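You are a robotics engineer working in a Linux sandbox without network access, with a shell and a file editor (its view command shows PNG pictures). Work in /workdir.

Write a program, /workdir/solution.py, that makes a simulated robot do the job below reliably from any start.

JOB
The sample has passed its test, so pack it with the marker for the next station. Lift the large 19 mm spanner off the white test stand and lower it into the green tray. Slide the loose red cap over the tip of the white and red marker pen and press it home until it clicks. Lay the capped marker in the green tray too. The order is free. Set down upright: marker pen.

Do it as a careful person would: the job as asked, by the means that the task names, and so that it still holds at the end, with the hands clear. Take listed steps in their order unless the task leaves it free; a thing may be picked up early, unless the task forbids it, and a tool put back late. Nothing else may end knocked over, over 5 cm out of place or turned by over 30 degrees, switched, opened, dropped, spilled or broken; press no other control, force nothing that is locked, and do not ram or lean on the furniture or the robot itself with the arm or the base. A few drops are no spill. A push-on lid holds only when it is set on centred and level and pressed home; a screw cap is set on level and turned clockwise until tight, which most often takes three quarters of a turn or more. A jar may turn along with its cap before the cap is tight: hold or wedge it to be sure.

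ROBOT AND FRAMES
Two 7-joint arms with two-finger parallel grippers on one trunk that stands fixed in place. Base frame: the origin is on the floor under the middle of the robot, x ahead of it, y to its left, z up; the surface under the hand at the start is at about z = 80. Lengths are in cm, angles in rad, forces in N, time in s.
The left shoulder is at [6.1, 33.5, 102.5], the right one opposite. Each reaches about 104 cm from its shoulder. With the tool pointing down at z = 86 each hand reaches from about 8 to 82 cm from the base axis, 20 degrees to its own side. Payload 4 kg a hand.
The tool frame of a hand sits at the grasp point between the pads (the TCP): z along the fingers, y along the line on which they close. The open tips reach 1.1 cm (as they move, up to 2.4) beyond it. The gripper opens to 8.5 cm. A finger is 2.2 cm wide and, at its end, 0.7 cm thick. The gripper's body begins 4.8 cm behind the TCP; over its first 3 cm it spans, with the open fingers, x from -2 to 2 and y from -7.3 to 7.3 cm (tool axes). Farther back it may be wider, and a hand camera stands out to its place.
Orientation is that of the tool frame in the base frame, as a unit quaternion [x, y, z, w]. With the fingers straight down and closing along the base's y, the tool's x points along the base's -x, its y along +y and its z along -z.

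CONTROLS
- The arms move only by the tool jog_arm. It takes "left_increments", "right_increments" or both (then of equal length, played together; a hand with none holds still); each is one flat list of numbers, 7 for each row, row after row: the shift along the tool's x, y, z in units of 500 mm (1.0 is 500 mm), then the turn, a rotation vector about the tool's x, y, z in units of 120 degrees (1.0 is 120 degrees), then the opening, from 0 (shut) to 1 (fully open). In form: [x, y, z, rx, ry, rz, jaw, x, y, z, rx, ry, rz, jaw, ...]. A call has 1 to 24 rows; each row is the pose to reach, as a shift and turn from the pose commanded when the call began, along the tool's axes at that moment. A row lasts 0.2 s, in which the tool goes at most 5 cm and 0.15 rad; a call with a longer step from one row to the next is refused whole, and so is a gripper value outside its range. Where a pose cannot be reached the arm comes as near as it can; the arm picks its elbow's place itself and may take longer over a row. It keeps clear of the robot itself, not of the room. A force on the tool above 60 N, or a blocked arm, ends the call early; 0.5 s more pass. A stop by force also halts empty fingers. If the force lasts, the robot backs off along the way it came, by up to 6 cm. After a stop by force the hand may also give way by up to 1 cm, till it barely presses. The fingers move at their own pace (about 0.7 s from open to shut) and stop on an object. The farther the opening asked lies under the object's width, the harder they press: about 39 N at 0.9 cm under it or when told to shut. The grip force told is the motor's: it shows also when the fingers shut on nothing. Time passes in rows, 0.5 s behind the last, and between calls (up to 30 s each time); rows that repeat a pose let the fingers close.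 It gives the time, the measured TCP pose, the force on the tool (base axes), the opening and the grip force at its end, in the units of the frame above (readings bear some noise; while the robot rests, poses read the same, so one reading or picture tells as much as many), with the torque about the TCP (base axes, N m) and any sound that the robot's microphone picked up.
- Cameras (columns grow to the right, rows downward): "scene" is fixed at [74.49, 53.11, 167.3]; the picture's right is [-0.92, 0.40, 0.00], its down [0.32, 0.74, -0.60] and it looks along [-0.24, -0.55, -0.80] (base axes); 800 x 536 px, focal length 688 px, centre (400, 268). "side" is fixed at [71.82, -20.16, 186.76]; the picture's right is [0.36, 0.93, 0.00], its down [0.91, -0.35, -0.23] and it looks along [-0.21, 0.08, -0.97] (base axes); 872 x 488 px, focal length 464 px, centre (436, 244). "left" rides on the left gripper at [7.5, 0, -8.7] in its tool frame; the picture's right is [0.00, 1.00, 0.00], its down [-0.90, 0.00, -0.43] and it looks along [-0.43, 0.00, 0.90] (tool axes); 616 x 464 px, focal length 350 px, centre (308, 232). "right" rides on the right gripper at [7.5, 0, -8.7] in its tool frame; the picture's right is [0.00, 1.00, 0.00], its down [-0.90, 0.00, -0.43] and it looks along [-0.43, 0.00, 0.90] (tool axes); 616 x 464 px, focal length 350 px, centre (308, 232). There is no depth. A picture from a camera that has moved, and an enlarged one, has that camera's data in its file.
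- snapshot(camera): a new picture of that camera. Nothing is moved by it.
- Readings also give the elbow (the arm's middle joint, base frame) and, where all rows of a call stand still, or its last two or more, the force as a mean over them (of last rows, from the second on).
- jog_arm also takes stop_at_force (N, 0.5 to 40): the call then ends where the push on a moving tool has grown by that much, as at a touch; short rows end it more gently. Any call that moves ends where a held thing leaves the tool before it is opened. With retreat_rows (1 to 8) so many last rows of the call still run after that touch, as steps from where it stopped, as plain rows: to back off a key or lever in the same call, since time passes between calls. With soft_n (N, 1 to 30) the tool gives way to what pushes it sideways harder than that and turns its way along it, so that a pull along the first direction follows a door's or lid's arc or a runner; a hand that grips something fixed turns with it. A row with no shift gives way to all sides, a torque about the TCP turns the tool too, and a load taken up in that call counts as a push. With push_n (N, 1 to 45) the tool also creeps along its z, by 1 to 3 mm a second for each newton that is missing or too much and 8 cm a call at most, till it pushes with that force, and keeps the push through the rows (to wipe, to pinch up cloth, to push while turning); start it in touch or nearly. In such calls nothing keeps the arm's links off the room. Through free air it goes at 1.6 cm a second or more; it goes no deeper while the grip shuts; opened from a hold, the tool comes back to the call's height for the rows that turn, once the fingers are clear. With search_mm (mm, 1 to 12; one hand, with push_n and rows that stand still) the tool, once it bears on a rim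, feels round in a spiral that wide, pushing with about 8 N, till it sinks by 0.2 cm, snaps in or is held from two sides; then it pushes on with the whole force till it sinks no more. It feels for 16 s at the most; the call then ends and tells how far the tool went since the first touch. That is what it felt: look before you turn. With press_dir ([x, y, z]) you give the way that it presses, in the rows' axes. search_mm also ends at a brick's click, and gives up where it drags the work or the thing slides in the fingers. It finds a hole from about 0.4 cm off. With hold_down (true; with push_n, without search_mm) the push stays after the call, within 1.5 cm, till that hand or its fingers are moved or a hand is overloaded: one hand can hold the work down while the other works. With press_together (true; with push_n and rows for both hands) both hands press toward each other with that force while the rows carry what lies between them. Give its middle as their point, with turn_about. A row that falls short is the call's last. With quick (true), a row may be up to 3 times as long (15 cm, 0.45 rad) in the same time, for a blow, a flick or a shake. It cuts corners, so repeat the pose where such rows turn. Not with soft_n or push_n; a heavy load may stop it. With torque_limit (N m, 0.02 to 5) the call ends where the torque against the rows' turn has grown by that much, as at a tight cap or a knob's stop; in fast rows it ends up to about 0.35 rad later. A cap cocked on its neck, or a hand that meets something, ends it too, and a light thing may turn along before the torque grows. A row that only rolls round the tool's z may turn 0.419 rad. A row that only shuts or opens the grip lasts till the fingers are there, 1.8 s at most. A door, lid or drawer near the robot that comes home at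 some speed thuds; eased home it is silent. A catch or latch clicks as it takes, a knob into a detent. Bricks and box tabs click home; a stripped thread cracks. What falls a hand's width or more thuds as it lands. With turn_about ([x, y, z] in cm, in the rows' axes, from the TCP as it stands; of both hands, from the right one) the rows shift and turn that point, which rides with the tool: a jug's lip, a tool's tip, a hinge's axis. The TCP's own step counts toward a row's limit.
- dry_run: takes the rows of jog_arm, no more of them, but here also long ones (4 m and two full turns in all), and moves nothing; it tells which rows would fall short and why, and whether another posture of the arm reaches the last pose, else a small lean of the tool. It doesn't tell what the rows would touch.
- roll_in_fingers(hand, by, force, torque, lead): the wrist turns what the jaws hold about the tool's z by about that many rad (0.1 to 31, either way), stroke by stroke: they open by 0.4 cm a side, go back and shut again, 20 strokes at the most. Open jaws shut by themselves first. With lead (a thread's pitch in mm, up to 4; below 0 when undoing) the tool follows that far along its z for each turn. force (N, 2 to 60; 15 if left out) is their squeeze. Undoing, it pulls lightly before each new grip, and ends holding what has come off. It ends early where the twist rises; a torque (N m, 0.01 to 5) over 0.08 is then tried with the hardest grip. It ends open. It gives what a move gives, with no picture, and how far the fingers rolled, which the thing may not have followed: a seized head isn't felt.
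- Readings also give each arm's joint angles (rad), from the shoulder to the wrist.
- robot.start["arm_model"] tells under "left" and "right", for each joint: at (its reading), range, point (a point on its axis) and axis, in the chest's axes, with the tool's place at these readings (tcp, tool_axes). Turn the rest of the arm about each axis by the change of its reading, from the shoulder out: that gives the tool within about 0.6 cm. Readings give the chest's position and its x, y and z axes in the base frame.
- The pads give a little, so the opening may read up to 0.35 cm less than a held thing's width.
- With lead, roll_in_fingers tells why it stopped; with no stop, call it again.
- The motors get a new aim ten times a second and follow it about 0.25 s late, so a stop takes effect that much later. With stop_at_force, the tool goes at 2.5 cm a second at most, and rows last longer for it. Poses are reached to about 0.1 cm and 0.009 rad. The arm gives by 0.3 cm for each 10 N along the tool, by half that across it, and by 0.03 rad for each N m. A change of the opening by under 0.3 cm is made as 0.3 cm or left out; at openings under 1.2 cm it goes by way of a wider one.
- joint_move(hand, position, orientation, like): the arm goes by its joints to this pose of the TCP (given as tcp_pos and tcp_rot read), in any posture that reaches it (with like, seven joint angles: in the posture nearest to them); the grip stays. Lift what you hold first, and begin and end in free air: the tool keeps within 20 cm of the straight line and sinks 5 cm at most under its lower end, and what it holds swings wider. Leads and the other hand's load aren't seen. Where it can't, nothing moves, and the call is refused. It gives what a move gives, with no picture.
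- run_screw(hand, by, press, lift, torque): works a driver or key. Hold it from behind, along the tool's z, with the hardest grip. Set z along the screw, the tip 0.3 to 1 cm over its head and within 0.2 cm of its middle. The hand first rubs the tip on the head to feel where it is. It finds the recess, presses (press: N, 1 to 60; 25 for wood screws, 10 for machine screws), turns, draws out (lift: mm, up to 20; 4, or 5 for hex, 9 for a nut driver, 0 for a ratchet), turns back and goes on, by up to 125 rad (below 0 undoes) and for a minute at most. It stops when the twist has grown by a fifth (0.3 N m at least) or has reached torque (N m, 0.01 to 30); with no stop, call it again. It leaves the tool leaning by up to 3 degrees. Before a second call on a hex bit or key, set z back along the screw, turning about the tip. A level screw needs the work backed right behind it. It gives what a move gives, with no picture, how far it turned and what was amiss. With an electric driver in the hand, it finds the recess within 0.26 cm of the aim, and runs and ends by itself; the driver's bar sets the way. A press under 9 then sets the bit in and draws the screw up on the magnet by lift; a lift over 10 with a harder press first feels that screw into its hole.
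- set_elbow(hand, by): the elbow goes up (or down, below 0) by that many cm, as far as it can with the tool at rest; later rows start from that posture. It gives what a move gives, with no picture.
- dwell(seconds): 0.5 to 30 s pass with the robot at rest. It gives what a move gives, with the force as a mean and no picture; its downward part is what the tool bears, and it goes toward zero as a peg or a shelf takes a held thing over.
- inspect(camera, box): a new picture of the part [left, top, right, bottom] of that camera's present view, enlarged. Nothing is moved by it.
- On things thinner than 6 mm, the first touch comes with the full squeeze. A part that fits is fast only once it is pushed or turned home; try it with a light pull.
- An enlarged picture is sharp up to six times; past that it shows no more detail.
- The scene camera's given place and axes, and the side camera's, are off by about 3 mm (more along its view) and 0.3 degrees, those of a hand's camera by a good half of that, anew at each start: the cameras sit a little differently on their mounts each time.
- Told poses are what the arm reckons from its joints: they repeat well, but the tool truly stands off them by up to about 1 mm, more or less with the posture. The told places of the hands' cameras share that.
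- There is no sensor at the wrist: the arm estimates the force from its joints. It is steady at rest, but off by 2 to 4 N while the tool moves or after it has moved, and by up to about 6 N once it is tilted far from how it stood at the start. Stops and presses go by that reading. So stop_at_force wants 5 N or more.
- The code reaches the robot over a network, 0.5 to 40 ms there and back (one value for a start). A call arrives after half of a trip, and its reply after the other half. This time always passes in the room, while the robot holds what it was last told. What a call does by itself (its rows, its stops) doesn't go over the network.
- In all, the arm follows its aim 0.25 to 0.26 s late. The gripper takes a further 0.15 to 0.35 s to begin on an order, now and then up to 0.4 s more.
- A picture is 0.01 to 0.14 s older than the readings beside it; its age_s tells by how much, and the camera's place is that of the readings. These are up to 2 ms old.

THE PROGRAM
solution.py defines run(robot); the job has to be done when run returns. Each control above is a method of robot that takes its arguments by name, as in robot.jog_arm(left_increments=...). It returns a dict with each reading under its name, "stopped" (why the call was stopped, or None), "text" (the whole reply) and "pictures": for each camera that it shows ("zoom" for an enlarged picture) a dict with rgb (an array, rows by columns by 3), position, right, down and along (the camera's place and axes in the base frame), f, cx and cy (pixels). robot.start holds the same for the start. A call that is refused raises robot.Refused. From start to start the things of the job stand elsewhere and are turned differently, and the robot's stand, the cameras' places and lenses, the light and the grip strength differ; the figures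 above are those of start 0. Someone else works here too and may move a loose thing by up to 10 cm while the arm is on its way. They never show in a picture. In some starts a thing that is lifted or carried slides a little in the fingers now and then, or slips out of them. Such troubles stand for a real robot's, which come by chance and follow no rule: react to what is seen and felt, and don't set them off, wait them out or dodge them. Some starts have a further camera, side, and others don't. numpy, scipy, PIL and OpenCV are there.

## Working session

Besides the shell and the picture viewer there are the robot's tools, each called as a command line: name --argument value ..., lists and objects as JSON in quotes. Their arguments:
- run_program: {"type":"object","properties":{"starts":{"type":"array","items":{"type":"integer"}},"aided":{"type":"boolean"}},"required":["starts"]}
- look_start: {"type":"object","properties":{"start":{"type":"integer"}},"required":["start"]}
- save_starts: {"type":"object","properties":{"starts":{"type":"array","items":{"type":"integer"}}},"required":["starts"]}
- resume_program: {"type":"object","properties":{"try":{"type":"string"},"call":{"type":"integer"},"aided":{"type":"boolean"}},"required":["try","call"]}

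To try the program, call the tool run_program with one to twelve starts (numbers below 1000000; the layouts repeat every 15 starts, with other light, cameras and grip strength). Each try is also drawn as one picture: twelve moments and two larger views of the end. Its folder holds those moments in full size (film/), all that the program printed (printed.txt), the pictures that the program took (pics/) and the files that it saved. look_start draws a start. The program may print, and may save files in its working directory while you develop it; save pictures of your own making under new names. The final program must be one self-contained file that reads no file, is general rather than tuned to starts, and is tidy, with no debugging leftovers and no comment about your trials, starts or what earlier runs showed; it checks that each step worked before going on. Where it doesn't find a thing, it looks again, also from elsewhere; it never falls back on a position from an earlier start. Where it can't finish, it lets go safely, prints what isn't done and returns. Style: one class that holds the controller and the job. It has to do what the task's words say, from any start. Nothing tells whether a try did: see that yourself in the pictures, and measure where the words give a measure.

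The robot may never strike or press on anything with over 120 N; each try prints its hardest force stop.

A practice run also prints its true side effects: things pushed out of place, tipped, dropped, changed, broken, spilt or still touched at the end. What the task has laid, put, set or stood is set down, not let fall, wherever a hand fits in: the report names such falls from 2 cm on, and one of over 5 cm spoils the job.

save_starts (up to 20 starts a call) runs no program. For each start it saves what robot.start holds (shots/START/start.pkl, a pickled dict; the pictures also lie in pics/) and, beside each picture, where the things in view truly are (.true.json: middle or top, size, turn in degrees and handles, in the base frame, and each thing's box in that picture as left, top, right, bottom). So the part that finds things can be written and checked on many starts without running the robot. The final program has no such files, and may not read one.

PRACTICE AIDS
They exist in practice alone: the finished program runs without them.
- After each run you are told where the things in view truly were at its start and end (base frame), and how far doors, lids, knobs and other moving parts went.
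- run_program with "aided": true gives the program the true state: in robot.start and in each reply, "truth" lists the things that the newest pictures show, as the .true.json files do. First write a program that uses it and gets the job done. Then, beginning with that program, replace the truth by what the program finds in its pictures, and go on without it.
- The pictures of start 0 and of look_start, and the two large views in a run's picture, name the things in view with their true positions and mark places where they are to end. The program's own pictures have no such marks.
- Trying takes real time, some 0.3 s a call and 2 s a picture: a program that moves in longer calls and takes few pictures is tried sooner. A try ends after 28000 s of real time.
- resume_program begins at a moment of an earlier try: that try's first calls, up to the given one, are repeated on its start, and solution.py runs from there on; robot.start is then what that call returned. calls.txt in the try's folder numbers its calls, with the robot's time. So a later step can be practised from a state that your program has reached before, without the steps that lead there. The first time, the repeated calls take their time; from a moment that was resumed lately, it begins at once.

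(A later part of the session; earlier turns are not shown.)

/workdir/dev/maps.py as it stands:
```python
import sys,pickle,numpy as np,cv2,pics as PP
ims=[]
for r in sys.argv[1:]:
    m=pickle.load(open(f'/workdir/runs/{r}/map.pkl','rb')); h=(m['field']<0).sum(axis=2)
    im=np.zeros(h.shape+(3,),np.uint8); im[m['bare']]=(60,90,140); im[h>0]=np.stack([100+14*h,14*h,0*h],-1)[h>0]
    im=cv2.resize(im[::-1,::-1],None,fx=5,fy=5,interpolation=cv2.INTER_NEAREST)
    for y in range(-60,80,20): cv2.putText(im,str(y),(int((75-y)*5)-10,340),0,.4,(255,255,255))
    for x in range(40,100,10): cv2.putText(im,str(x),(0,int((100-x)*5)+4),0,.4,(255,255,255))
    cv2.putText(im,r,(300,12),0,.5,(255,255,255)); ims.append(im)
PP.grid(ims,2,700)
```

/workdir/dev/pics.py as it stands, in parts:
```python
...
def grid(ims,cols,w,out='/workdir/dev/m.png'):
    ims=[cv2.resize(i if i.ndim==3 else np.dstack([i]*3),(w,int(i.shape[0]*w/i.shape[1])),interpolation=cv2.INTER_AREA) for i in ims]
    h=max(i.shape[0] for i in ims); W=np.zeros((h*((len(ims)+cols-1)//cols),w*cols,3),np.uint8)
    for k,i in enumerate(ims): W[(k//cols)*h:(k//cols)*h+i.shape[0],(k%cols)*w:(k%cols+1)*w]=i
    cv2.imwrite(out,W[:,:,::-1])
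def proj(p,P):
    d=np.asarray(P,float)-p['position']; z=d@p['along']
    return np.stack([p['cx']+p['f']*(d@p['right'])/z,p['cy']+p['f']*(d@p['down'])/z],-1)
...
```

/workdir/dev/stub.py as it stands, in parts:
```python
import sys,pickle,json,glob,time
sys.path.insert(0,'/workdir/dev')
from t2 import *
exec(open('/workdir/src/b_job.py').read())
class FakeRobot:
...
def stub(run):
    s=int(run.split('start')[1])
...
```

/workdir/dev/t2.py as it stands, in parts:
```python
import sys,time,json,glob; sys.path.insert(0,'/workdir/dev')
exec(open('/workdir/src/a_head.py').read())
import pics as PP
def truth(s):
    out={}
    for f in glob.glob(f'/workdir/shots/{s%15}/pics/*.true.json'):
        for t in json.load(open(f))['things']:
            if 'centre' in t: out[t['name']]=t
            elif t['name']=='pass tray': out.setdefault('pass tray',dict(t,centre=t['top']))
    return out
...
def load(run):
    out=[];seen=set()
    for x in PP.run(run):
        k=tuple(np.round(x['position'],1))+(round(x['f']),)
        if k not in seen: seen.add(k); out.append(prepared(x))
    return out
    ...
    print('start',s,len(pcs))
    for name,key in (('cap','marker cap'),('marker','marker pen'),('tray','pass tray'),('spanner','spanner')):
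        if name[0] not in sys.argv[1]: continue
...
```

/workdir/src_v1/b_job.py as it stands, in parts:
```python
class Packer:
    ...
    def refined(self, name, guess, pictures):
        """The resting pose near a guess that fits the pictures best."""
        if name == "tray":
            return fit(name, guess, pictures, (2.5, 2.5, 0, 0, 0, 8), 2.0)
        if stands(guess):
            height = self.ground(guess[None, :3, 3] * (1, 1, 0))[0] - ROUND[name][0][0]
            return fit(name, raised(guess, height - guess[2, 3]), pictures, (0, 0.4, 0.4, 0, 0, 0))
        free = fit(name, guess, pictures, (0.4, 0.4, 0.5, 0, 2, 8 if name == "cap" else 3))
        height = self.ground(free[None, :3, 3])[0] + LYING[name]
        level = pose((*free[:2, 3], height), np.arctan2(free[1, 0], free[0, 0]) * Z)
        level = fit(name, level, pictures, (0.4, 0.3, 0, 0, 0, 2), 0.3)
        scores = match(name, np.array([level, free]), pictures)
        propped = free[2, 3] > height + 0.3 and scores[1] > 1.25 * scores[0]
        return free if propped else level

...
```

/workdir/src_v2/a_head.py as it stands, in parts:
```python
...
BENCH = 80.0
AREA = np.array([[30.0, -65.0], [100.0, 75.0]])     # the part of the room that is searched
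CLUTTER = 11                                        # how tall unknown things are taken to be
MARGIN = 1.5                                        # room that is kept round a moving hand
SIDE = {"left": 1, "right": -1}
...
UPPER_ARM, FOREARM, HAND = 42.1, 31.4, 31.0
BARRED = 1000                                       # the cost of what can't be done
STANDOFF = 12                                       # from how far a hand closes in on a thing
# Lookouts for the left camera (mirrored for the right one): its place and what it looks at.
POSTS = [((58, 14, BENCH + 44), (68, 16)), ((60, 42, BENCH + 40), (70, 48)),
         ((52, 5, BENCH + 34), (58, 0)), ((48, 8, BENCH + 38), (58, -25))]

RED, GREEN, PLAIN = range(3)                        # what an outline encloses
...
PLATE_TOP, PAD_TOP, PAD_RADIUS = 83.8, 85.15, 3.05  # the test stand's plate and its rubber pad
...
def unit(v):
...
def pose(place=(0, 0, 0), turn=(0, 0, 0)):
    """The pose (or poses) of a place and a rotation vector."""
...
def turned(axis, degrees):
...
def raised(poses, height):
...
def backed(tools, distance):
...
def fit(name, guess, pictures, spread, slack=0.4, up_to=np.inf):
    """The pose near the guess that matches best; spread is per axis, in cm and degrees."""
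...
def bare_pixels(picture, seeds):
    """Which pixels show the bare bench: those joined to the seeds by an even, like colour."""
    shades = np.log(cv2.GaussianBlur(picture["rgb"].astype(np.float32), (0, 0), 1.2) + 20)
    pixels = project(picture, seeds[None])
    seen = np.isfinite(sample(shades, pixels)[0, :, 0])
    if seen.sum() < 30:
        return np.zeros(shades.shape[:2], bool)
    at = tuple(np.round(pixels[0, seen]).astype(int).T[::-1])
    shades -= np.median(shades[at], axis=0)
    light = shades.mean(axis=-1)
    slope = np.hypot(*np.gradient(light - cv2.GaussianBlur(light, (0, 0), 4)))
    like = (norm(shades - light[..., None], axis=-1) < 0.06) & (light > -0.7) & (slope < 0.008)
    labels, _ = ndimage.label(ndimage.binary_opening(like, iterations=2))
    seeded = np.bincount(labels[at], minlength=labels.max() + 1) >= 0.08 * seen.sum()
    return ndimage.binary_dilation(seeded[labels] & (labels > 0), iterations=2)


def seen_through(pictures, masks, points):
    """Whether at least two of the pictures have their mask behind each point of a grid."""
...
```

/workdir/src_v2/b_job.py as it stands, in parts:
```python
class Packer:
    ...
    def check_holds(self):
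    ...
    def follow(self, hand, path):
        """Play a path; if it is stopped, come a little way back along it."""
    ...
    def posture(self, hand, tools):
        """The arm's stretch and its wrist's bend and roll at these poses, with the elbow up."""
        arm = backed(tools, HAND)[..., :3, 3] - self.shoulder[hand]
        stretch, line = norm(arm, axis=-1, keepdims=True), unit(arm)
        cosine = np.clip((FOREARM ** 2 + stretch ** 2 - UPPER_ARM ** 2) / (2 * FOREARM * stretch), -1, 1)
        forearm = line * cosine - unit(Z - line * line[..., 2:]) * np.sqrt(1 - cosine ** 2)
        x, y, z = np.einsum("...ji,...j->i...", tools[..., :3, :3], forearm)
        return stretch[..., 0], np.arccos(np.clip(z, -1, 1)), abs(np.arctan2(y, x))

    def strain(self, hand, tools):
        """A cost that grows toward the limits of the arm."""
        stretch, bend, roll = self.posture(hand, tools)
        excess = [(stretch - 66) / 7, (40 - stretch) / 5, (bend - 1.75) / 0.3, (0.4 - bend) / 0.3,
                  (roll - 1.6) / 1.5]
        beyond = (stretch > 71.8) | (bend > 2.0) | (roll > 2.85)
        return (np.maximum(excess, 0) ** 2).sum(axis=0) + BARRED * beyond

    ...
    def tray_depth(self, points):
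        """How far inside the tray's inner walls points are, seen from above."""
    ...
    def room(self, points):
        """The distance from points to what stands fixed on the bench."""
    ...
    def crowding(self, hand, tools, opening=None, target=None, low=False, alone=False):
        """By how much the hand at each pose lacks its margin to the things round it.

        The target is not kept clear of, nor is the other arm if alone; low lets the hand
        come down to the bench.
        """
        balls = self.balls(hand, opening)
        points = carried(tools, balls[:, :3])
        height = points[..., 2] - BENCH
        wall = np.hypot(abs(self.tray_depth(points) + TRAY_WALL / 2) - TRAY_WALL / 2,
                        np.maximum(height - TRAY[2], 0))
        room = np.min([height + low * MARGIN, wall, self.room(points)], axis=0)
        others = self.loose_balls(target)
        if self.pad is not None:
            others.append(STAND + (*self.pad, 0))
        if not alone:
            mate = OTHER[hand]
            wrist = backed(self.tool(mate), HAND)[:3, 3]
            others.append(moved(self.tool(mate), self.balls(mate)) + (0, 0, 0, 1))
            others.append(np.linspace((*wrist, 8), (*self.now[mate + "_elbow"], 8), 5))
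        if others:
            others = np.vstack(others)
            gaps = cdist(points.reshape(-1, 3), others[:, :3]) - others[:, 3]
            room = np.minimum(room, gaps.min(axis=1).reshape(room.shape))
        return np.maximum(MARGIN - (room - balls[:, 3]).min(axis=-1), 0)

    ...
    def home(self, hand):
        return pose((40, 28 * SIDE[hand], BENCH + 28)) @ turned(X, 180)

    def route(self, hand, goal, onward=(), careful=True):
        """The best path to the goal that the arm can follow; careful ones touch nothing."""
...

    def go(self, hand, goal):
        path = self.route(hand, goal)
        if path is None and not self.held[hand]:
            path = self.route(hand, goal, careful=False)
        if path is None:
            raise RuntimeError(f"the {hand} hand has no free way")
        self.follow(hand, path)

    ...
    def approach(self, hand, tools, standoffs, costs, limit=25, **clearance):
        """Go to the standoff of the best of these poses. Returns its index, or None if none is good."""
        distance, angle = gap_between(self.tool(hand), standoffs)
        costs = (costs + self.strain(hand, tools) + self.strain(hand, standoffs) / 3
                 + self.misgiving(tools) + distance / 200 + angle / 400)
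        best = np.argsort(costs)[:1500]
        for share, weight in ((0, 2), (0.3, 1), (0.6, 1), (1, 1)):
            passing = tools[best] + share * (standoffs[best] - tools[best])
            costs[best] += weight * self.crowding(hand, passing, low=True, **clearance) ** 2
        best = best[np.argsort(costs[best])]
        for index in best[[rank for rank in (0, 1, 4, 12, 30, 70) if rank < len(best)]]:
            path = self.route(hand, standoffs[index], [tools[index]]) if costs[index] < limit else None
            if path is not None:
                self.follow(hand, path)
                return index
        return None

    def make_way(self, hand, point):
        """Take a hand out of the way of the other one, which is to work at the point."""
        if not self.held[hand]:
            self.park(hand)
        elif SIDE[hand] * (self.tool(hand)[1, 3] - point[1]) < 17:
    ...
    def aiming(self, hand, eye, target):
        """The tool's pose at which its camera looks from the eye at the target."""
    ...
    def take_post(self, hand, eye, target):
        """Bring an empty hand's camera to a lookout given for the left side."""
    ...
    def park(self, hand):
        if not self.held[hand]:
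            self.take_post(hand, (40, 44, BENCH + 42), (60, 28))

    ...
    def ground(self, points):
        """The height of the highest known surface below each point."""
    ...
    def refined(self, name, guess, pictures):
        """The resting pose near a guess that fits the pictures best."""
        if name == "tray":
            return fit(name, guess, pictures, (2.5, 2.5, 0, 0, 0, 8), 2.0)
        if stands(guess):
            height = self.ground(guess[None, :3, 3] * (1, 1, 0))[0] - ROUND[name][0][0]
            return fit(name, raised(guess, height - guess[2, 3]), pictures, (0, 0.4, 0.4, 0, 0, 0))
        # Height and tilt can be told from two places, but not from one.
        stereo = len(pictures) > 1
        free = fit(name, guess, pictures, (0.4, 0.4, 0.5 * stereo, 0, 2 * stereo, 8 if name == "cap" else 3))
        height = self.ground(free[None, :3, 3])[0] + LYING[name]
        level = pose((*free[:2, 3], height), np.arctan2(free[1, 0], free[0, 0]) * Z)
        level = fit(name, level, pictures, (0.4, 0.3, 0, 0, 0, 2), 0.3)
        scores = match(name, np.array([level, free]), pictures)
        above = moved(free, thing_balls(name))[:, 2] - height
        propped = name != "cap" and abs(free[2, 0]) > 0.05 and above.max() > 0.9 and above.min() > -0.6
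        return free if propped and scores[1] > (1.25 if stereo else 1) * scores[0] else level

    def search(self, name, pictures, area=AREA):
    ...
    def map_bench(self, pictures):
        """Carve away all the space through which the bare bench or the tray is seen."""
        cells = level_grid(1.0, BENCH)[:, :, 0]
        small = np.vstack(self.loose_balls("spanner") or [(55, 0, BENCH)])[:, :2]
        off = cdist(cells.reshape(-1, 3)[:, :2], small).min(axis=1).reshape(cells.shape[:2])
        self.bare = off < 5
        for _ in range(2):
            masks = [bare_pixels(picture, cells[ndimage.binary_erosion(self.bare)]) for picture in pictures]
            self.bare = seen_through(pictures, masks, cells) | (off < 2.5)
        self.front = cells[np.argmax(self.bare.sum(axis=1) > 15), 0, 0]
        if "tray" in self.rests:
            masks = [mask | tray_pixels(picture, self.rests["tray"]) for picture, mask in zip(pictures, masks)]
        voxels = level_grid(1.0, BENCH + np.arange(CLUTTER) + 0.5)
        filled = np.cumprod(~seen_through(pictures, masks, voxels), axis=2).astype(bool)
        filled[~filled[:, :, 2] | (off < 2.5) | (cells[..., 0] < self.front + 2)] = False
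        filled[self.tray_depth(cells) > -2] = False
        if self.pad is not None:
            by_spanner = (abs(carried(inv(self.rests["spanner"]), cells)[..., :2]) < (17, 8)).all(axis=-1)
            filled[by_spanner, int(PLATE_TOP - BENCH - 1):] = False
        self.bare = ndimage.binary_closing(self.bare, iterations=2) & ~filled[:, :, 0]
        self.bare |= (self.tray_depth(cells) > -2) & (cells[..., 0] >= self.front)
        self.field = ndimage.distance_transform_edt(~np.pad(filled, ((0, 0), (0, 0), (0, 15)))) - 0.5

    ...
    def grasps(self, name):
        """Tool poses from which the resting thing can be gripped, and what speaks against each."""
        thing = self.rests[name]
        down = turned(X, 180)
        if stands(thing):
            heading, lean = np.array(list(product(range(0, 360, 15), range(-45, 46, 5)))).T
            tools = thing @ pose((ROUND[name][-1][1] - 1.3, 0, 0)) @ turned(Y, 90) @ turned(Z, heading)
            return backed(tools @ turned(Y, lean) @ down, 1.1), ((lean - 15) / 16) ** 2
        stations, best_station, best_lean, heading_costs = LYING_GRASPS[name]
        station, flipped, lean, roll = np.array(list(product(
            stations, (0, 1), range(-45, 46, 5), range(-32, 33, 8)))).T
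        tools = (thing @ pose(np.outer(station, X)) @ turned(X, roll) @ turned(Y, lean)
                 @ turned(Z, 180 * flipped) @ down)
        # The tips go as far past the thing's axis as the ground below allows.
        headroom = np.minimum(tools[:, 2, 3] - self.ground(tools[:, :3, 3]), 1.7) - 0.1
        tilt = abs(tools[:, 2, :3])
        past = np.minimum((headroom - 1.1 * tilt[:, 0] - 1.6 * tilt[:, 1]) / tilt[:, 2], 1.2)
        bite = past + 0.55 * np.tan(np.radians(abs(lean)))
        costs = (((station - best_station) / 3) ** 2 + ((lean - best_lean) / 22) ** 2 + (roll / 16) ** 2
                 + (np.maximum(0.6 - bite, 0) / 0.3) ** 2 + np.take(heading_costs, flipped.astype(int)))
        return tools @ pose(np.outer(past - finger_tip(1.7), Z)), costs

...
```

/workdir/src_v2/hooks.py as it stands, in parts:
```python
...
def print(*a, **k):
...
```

```bash
cd /workdir/dev; cat > calls.py <<'E'
import pickle
def calls(run):
    f=open(f'/workdir/runs/{run}/calls.pkl','rb'); out=[]
    while True:
        try: out.append(pickle.load(f))
        except EOFError: return out
E
python3 - <<'E'
from calls import *; import numpy as np
last={}
for n,name,kw,r in calls('015_start9'):
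    if name!='jog_arm': continue
    h='left' if 'left_increments' in kw else 'right'
    q=np.array(r[h+'_joint angles'])
    if h not in last or abs(q-last[h]).max()>0.35: print(n,h[0],np.round(r[h+'_tcp_pos']).astype(int),q.round(1),np.round(r[h+'_elbow']).astype(int)); last[h]=q
E
```

```text
2 l [ 56  15 112] [ 0.3  0.1 -0.1  1.6  0.3  0.9  0.1] [ 12  31 144]
3 l [ 58  15 112] [ 0.4  0.1 -0.1  1.7  0.3  0.7 -0.3] [ 11  31 144]
6 l [ 42  40 111] [ 0.5 -0.5  0.9  2.3 -0.5  0.6  0.7] [-11  43 140]
9 r [ 56 -17 112] [-0.1  0.2 -0.7  1.6  0.4  0.9 -0. ] [ 13 -35 144]
10 r [ 58 -15 113] [-0.1  0.2 -0.6  1.7  0.5  0.8 -0.4] [ 13 -34 144]
13 r [ 42 -40 111] [ 0.1 -0.3  0.7  2.3 -0.9  0.7  1.1] [ -7 -34 143]
18 l [ 53 -14  96] [ 0.7  0.9  0.   0.7 -0.3  1.5 -1.7] [ 32  13 128]
28 l [52 16 86] [ 0.2  0.7 -0.   1.6 -0.3  1.  -1.1] [ 32  29 135]
30 r [55 -7 94] [ 0.4  0.6 -0.2  1.3  0.2  1.1 -0.6] [ 29 -24 137]
40 r [56 -4 87] [-0.2  0.9 -0.9  1.7  0.5  0.5  1. ] [ 37 -41 130]
43 l [53 10 90] [-0.6  1.1 -0.9  1.7 -0.6  0.8  0.8] [ 36  56 122]
57 r [ 42 -40 111] [-2.4  0.6 -2.1  2.2 -0.2  0.5  0.4] [-12 -47 138]
59 l [ 53  34 100] [-0.4  0.6 -0.4  1.2 -0.1  1.6  0.1] [ 29  44 136]
62 r [ 56  21 100] [ 0.1  0.9 -0.9  1.5 -0.2  0.2  0.6] [ 37 -30 130]
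75 r [ 42 -40 111] [-2.4  0.6 -2.1  2.2 -0.1  0.5  0.4] [-12 -47 138]
77 l [ 42  40 111] [-0.7 -0.2  0.1  2.2 -1.   1.   1.3] [ -1  27 144]
79 r [ 71 -21  98] [-2.6 -0.9 -2.2  0.8 -0.5  1.4  1.7] [ 34 -13 127]
89 r [52 -5 85] [-2.  -1.  -2.2  1.4 -0.5  1.1  1.3] [ 19  -1 126]
101 r [ 42 -40 111] [-1.  -0.2 -0.1  2.2 -1.1  1.1  1.4] [  1 -26 144]
103 l [52 -9 94] [ 0.4  1.  -0.9  0.9  0.7  1.5  0.5] [ 38  19 126]
114 l [ 42  40 111] [-0.8 -0.2  0.1  2.2 -1.1  1.   1.3] [  0  27 144]
116 r [ 47 -14 108] [-0.9 -0.  -1.2  1.9 -0.3  0.7  0.4] [  5 -33 145]
120 r [ 42 -40 111] [-1.  -0.2 -0.1  2.2 -1.1  1.1  1.4] [  1 -26 144]
122 l [ 49 -16  95] [-2.1 -1.  -2.4  0.7 -0.6  1.6  1. ] [ 23   2 126]
132 l [54 16 96] [-2.3 -0.7 -2.1  1.4 -0.6  1.4  0.7] [ 24  11 134]
135 r [ 56  16 108] [ 0.1  0.6 -0.7  1.5 -0.7  0.4  0.9] [ 30 -31 137]
140 l [57 36 84] [-2.7 -0.9 -2.1  1.5 -0.8  1.2  0.6] [ 35  17 128]
149 r [ 42 -40 111] [-0.9 -0.2 -0.   2.2 -1.1  1.   1.4] [  0 -26 144]
151 l [ 60  36 115] [-2.6 -0.6 -1.9  1.1 -0.6  1.6  0.5] [ 25  20 138]
154 l [ 42  40 111] [-2.4  0.6 -2.1  2.2 -0.   0.5  0.3] [-12  49 137]
```

```bash
cd /workdir/dev; python3 - <<'E'
from stub import *
p=stub('015_start0')
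def up(T):
    arm=backed(T,HAND)[:3,3]-p.shoulder['left']; s=norm(arm)
    return np.pi/2-np.arcsin(arm[2]/s)-np.arccos((UPPER_ARM**2+s*s-FOREARM**2)/(2*UPPER_ARM*s))
for eye,t in POSTS+[((40,44,122),(60,28)),((50,46,120),(60,28)),((54,46,118),(62,28)),((56,48,118),(62,30)),((58,46,120),(62,28)),((62,14,122),(68,16)),((64,14,122),(68,16)),((60,14,120),(68,16)),((58,5,114),(58,0)),((54,8,116),(58,-25)),((64,42,118),(70,48))]:
    T=p.aiming('left',np.array(eye,float),(*t,80)); print(eye,t,T[:3,3].round(),T[:3,2].round(2),np.round(p.posture('left',T),2),'up %.2f'%up(T))
print(up(p.home('left')))
E
python3 maps.py 015_start0 015_start6 015_start9
```

```text
(58, 14, 124.0) (68, 16) [ 58.  15. 113.] [ 0.61 -0.08 -0.79] [50.3   0.74  0.32] up 0.14
(60, 42, 120.0) (70, 48) [ 60.  43. 109.] [ 0.62  0.22 -0.75] [45.39  0.49  0.4 ] up 0.14
(52, 5, 114.0) (58, 0) [ 52.   5. 103.] [ 0.51 -0.36 -0.78] [42.15  0.33  0.17] up 0.19
(48, 8, 118.0) (58, -25) [ 48.   2. 108.] [ 0.46 -0.79 -0.41] [34.26  0.75  1.98] up 0.18
(40, 44, 122) (60, 28) [ 42.  40. 111.] [ 0.76 -0.26 -0.6 ] [33.32  1.02  1.33] up -0.22
(50, 46, 120) (60, 28) [ 50.  42. 109.] [ 0.62 -0.37 -0.69] [42.31  1.02  1.14] up 0.08
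(54, 46, 118) (62, 28) [ 53.  42. 107.] [ 0.59 -0.41 -0.7 ] [44.5   1.01  1.15] up 0.19
(56, 48, 118) (62, 30) [ 55.  44. 107.] [ 0.55 -0.42 -0.72] [47.75  1.06  1.07] up 0.26
(58, 46, 120) (62, 28) [ 56.  42. 109.] [ 0.5  -0.42 -0.75] [50.63  1.11  0.94] up 0.26
(62, 14, 122) (68, 16) [ 61.  15. 111.] [ 0.54 -0.07 -0.84] [53.5   0.81  0.22] up 0.25
(64, 14, 122) (68, 16) [ 62.  15. 111.] [ 0.5  -0.07 -0.86] [55.97  0.89  0.17] up 0.31
(60, 14, 120) (68, 16) [ 59.  15. 109.] [ 0.59 -0.07 -0.81] [49.63  0.66  0.33] up 0.21
(58, 5, 114) (58, 0) [ 56.   5. 103.] [ 0.35 -0.38 -0.86] [49.91  0.67  0.4 ] up 0.33
(54, 8, 116) (58, -25) [ 53.   2. 106.] [ 0.36 -0.83 -0.43] [40.    0.87  1.8 ] up 0.35
(64, 42, 118) (70, 48) [ 63.  43. 107.] [ 0.55  0.24 -0.8 ] [49.19  0.61  0.41] up 0.26
0.08069369555534378
```

View /workdir/dev/m.png

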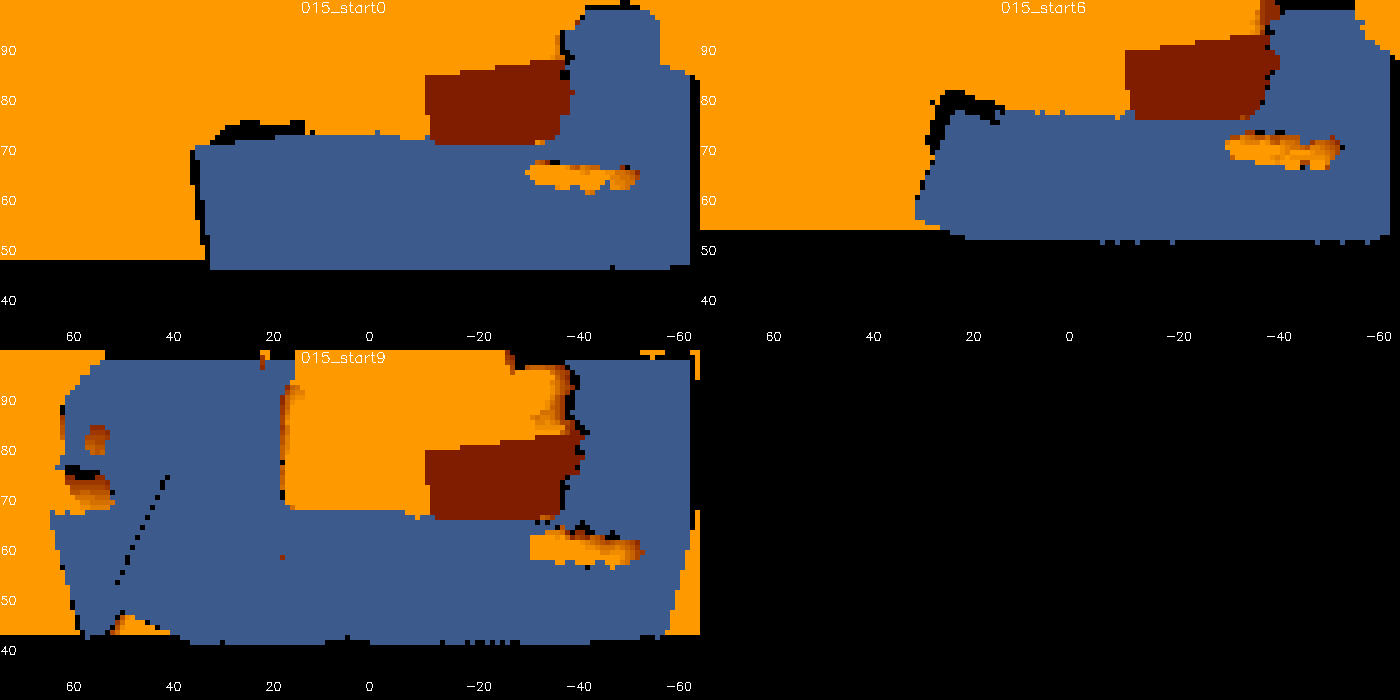

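```bash
cd /workdir/dev; python3 - <<'E'
from t2 import *
for s in range(15):
    t=truth(s); print(s,t['marker cap']['centre'],t['pass tray']['centre'][:2],t['pass tray'].get('yaw'),t.get('anvil',{}).get('centre'),end=' | ')
fs=glob.glob('/workdir/runs/009_start11/pics/*_right.png'); fs.sort()
ims=[PP.load(f) for f in fs[-3:]]+[PP.load('/workdir/shots/11/pics/000_side.png' if glob.glob('/workdir/shots/11/pics/000_side.png') else '/workdir/shots/11/pics/000_scene.png')]
out=[]
for x in ims:
    im=x['rgb'].copy()
    for y in (-50,-60,-70):
        for xx in (45,55,65,75):
            u=PP.proj(x,(xx,y,80))
            if np.isfinite(u).all() and abs(u).max()<2000: cv2.circle(im,tuple(map(int,u)),3,(255,0,0),-1); cv2.putText(im,f'{xx},{y}',tuple(map(int,u)),0,.35,(255,0,0))
    out.append(im); print(x['position'])
PP.grid(out,2,640)
E
```

```text
0 [55.9, -17.0, 82.2] [56.3, 21.8] 8.0 None | 1 [60.9, -7.0, 82.2] [69.2, 46.3] -10.0 [62.8, -70.0, 112.9] | 2 [55.9, -17.0, 82.2] [55.9, 22.0] -10.0 None | 3 [55.9, -7.0, 82.2] [55.9, 38.4] -71.0 [57.8, -70.0, 112.9] | 4 [55.9, -12.0, 82.2] [53.2, 24.9] 90.0 None | 5 [55.9, -12.0, 82.2] [60.7, 17.7] 91.0 None | 6 [60.9, -17.0, 82.2] [61.3, 13.9] 68.0 None | 7 [50.9, -12.0, 82.2] [62.6, 37.1] -17.0 None | 8 [50.9, -17.0, 82.2] [51.6, 24.6] -99.0 None | 9 [50.9, -17.0, 82.2] [57.5, 35.8] -25.0 None | 10 [50.9, -17.0, 82.2] [52.2, 16.6] 76.0 None | 11 [50.9, -12.0, 82.2] [50.9, 14.7] -177.0 None | 12 [55.9, -12.0, 82.2] [62.5, 34.2] -176.0 [57.8, -75.0, 112.9] | 13 [60.9, -17.0, 82.2] [71.0, 32.5] 160.0 None | 14 [55.9, -17.0, 82.2] [66.0, 35.0] -95.0 None | [ 31.1  -24.99 121.07]
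[ 49.58 -31.97 122.44]
[ 62.06 -17.86 122.76]
[ 78.58   3.36 216.12]
```

View /workdir/dev/m.png

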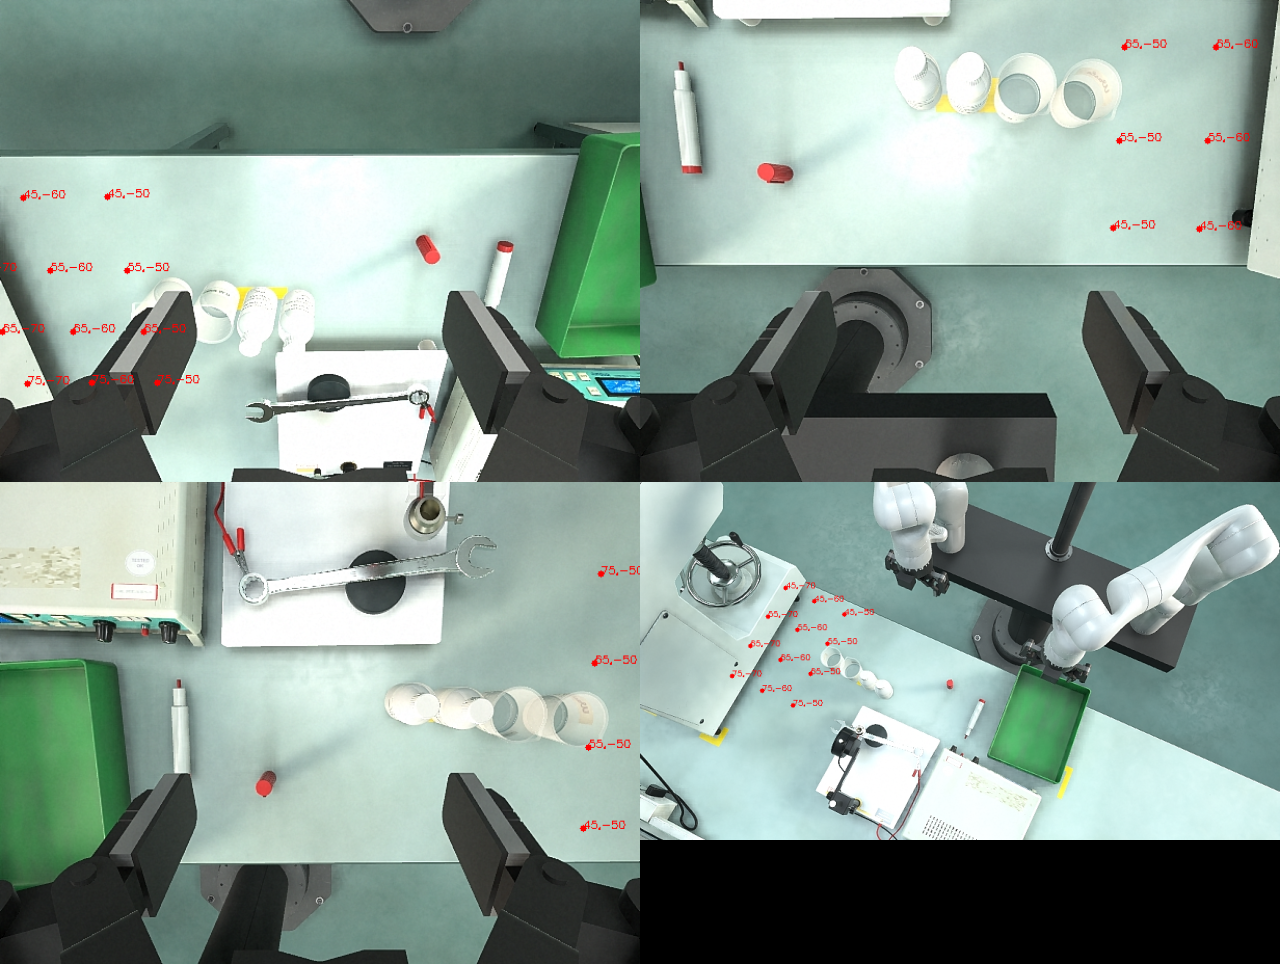

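```bash
cd /workdir; cat > dev/ed.py <<'E'
def sub(f,a,b,n=1):
    s=open(f).read(); assert s.count(a)==n,(a,s.count(a)); open(f,'w').write(s.replace(a,b))
A='/workdir/src/a_head.py'; B='/workdir/src/b_job.py'; H='/workdir/src/hooks.py'
E
cd dev; python3 - <<'E'
from ed import *
sub(A,'''POSTS = [((58, 14, BENCH + 44), (68, 16)), ((60, 42, BENCH + 40), (70, 48)),
         ((52, 5, BENCH + 34), (58, 0)), ((48, 8, BENCH + 38), (58, -25))]
''','''POSTS = [((63, 12, BENCH + 42), (68, 13)), ((64, 42, BENCH + 38), (70, 48)),
         ((58, 5, BENCH + 34), (58, 0)), ((54, 8, BENCH + 36), (58, -25))]
PARKING = ((60, 41, BENCH + 40), (61, 34))
''')
sub(A,'''CLUTTER = 11 ''','''RIGHTMOST = -59                                     # the hands stay to the left of this y
CLUTTER = 11 ''')
sub(A,">= 0.08 * seen.sum()",">= min(0.08 * seen.sum(), 25)")
sub(B,"self.take_post(hand, (40, 44, BENCH + 42), (60, 28))","self.take_post(hand, *PARKING)")
sub(B,"return pose((40, 28 * SIDE[hand], BENCH + 28)) @ turned(X, 180)","return pose((50, 26 * SIDE[hand], BENCH + 26)) @ turned(X, 180)")
sub(B,'''        room = np.min([height + low * MARGIN, wall, self.room(points)], axis=0)''','''        room = np.min([height + low * MARGIN, wall, self.room(points), points[..., 1] - RIGHTMOST], axis=0)''')
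sub(B,'''        """The arm's stretch and its wrist's bend and roll at these poses, with the elbow up."""''','''        """The arm's stretch, its wrist's bend and roll and its upper arm's lean, with the elbow up."""''')
sub(B,'''        return stretch[..., 0], np.arccos(np.clip(z, -1, 1)), abs(np.arctan2(y, x))
''','''        lean = ((arm - FOREARM * forearm) * unit(line * (1, 1, 0))).sum(axis=-1) / UPPER_ARM
        return stretch[..., 0], np.arccos(np.clip(z, -1, 1)), abs(np.arctan2(y, x)), lean
''')
sub(B,'''        stretch, bend, roll = self.posture(hand, tools)
        excess = [(stretch - 66) / 7, (40 - stretch) / 5, (bend - 1.75) / 0.3, (0.4 - bend) / 0.3,
                  (roll - 1.6) / 1.5]
''','''        stretch, bend, roll, lean = self.posture(hand, tools)
        excess = [(stretch - 66) / 7, (40 - stretch) / 5, (bend - 1.75) / 0.3, (0.45 - bend) / 0.25,
                  (roll - 1.6) / 1.5, (roll - 2.3) / 0.35, (0.3 - lean) / 0.2]
''')
sub(B,'''        # Height and tilt can be told from two places, but not from one.
        stereo = len(pictures) > 1
        free = fit(name, guess, pictures, (0.4, 0.4, 0.5 * stereo, 0, 2 * stereo, 8 if name == "cap" else 3))
''','''        free = fit(name, guess, pictures, (0.4, 0.4, 0.5, 0, 2, 8 if name == "cap" else 3))
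''')
sub(B,'''        propped = name != "cap" and abs(free[2, 0]) > 0.05 and above.max() > 0.9 and above.min() > -0.6
        return free if propped and scores[1] > (1.25 if stereo else 1) * scores[0] else level
''','''        propped = name != "cap" and height < PLATE_TOP and above.max() > 1.2 and above.min() > -0.6
        return free if propped and scores[1] > 1.25 * scores[0] else level
''')
sub(B,'''        headroom = np.minimum(tools[:, 2, 3] - self.ground(tools[:, :3, 3]), 1.7) - 0.1
        tilt = abs(tools[:, 2, :3])
        past = np.minimum((headroom - 1.1 * tilt[:, 0] - 1.6 * tilt[:, 1]) / tilt[:, 2], 1.2)
''','''        propped = 0.7 * (abs(thing[2, 0]) > 0.01)
        headroom = np.minimum(tools[:, 2, 3] - self.ground(tools[:, :3, 3]), 1.7 + propped) - 0.1
        tilt = abs(tools[:, 2, :3])
        past = np.minimum((headroom - 1.1 * tilt[:, 0] - 1.6 * tilt[:, 1]) / tilt[:, 2], 1.2 + propped)
''')
sub(B,'''        self.bare = off < 5
        for _ in range(2):
            masks = [bare_pixels(picture, cells[ndimage.binary_erosion(self.bare)]) for picture in pictures]
            self.bare = seen_through(pictures, masks, cells) | (off < 2.5)
        self.front = cells[np.argmax(self.bare.sum(axis=1) > 15), 0, 0]
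''','''        seeds = off < 4
        for _ in range(2):
            masks = [bare_pixels(picture, cells[seeds]) for picture in pictures]
            self.bare = seen_through(pictures, masks, cells) | (off < 2.5)
            self.front = cells[np.argmax(self.bare.sum(axis=1) > 15), 0, 0]
            by_tray = (abs(self.tray_depth(cells) + 7) < 4) & (abs(cells[..., 0] - self.front - 10) < 7)
            seeds = ndimage.binary_erosion(self.bare) | by_tray
''')
sub(B,'''    def go(self, hand, goal):
        path = self.route(hand, goal)
''','''    def untwist(self, hand):
        """Bring an arm whose joints have wound up into a plain posture. Returns whether it did."""
        joints = np.array(self.now[hand + "_joint angles"])
        if abs(joints[[0, 2, 4]]).max() < 1.8 and abs(joints[6]) < 2.8:
            return False
        home, tool = self.home(hand), self.tool(hand)
        path = self.route(hand, raised(tool, max(home[2, 3] - tool[2, 3], 0)))
        if path is None:
            return False
        self.follow(hand, path)
        self.now = self.robot.joint_move(
            hand=hand, position=home[:3, 3].tolist(), like=PLAIN_POSTURE,
            orientation=Rotation.from_matrix(home[:3, :3]).as_quat().tolist())
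        self.check_holds()
        return True

    def go(self, hand, goal):
        path = self.route(hand, goal)
        if path is None and self.untwist(hand):
            path = self.route(hand, goal)
''')
sub(B,'''        for index in best[[rank for rank in (0, 1, 4, 12, 30, 70) if rank < len(best)]]:
            path = self.route(hand, standoffs[index], [tools[index]]) if costs[index] < limit else None
            if path is not None:
                self.follow(hand, path)
                return index
        return None
''','''        for index in best[[rank for rank in (0, 1, 4, 12, 30, 70) if rank < len(best)]]:
            if costs[index] > limit:
                break
            path = self.route(hand, standoffs[index], [tools[index]])
            if path is None and index == best[0] and self.untwist(hand):
                path = self.route(hand, standoffs[index], [tools[index]])
            if path is not None:
                self.follow(hand, path)
                return index
        return None
''')
sub(A,'''BARRED = 1000 ''','''PLAIN_POSTURE = [0, 0.4, 0, 1.3, 0, 1.4, 0]         # joint angles with the elbow up and nothing wound
BARRED = 1000 ''')
E
cd ..; dev/build.sh dev
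```

```text
1331 solution.py
```

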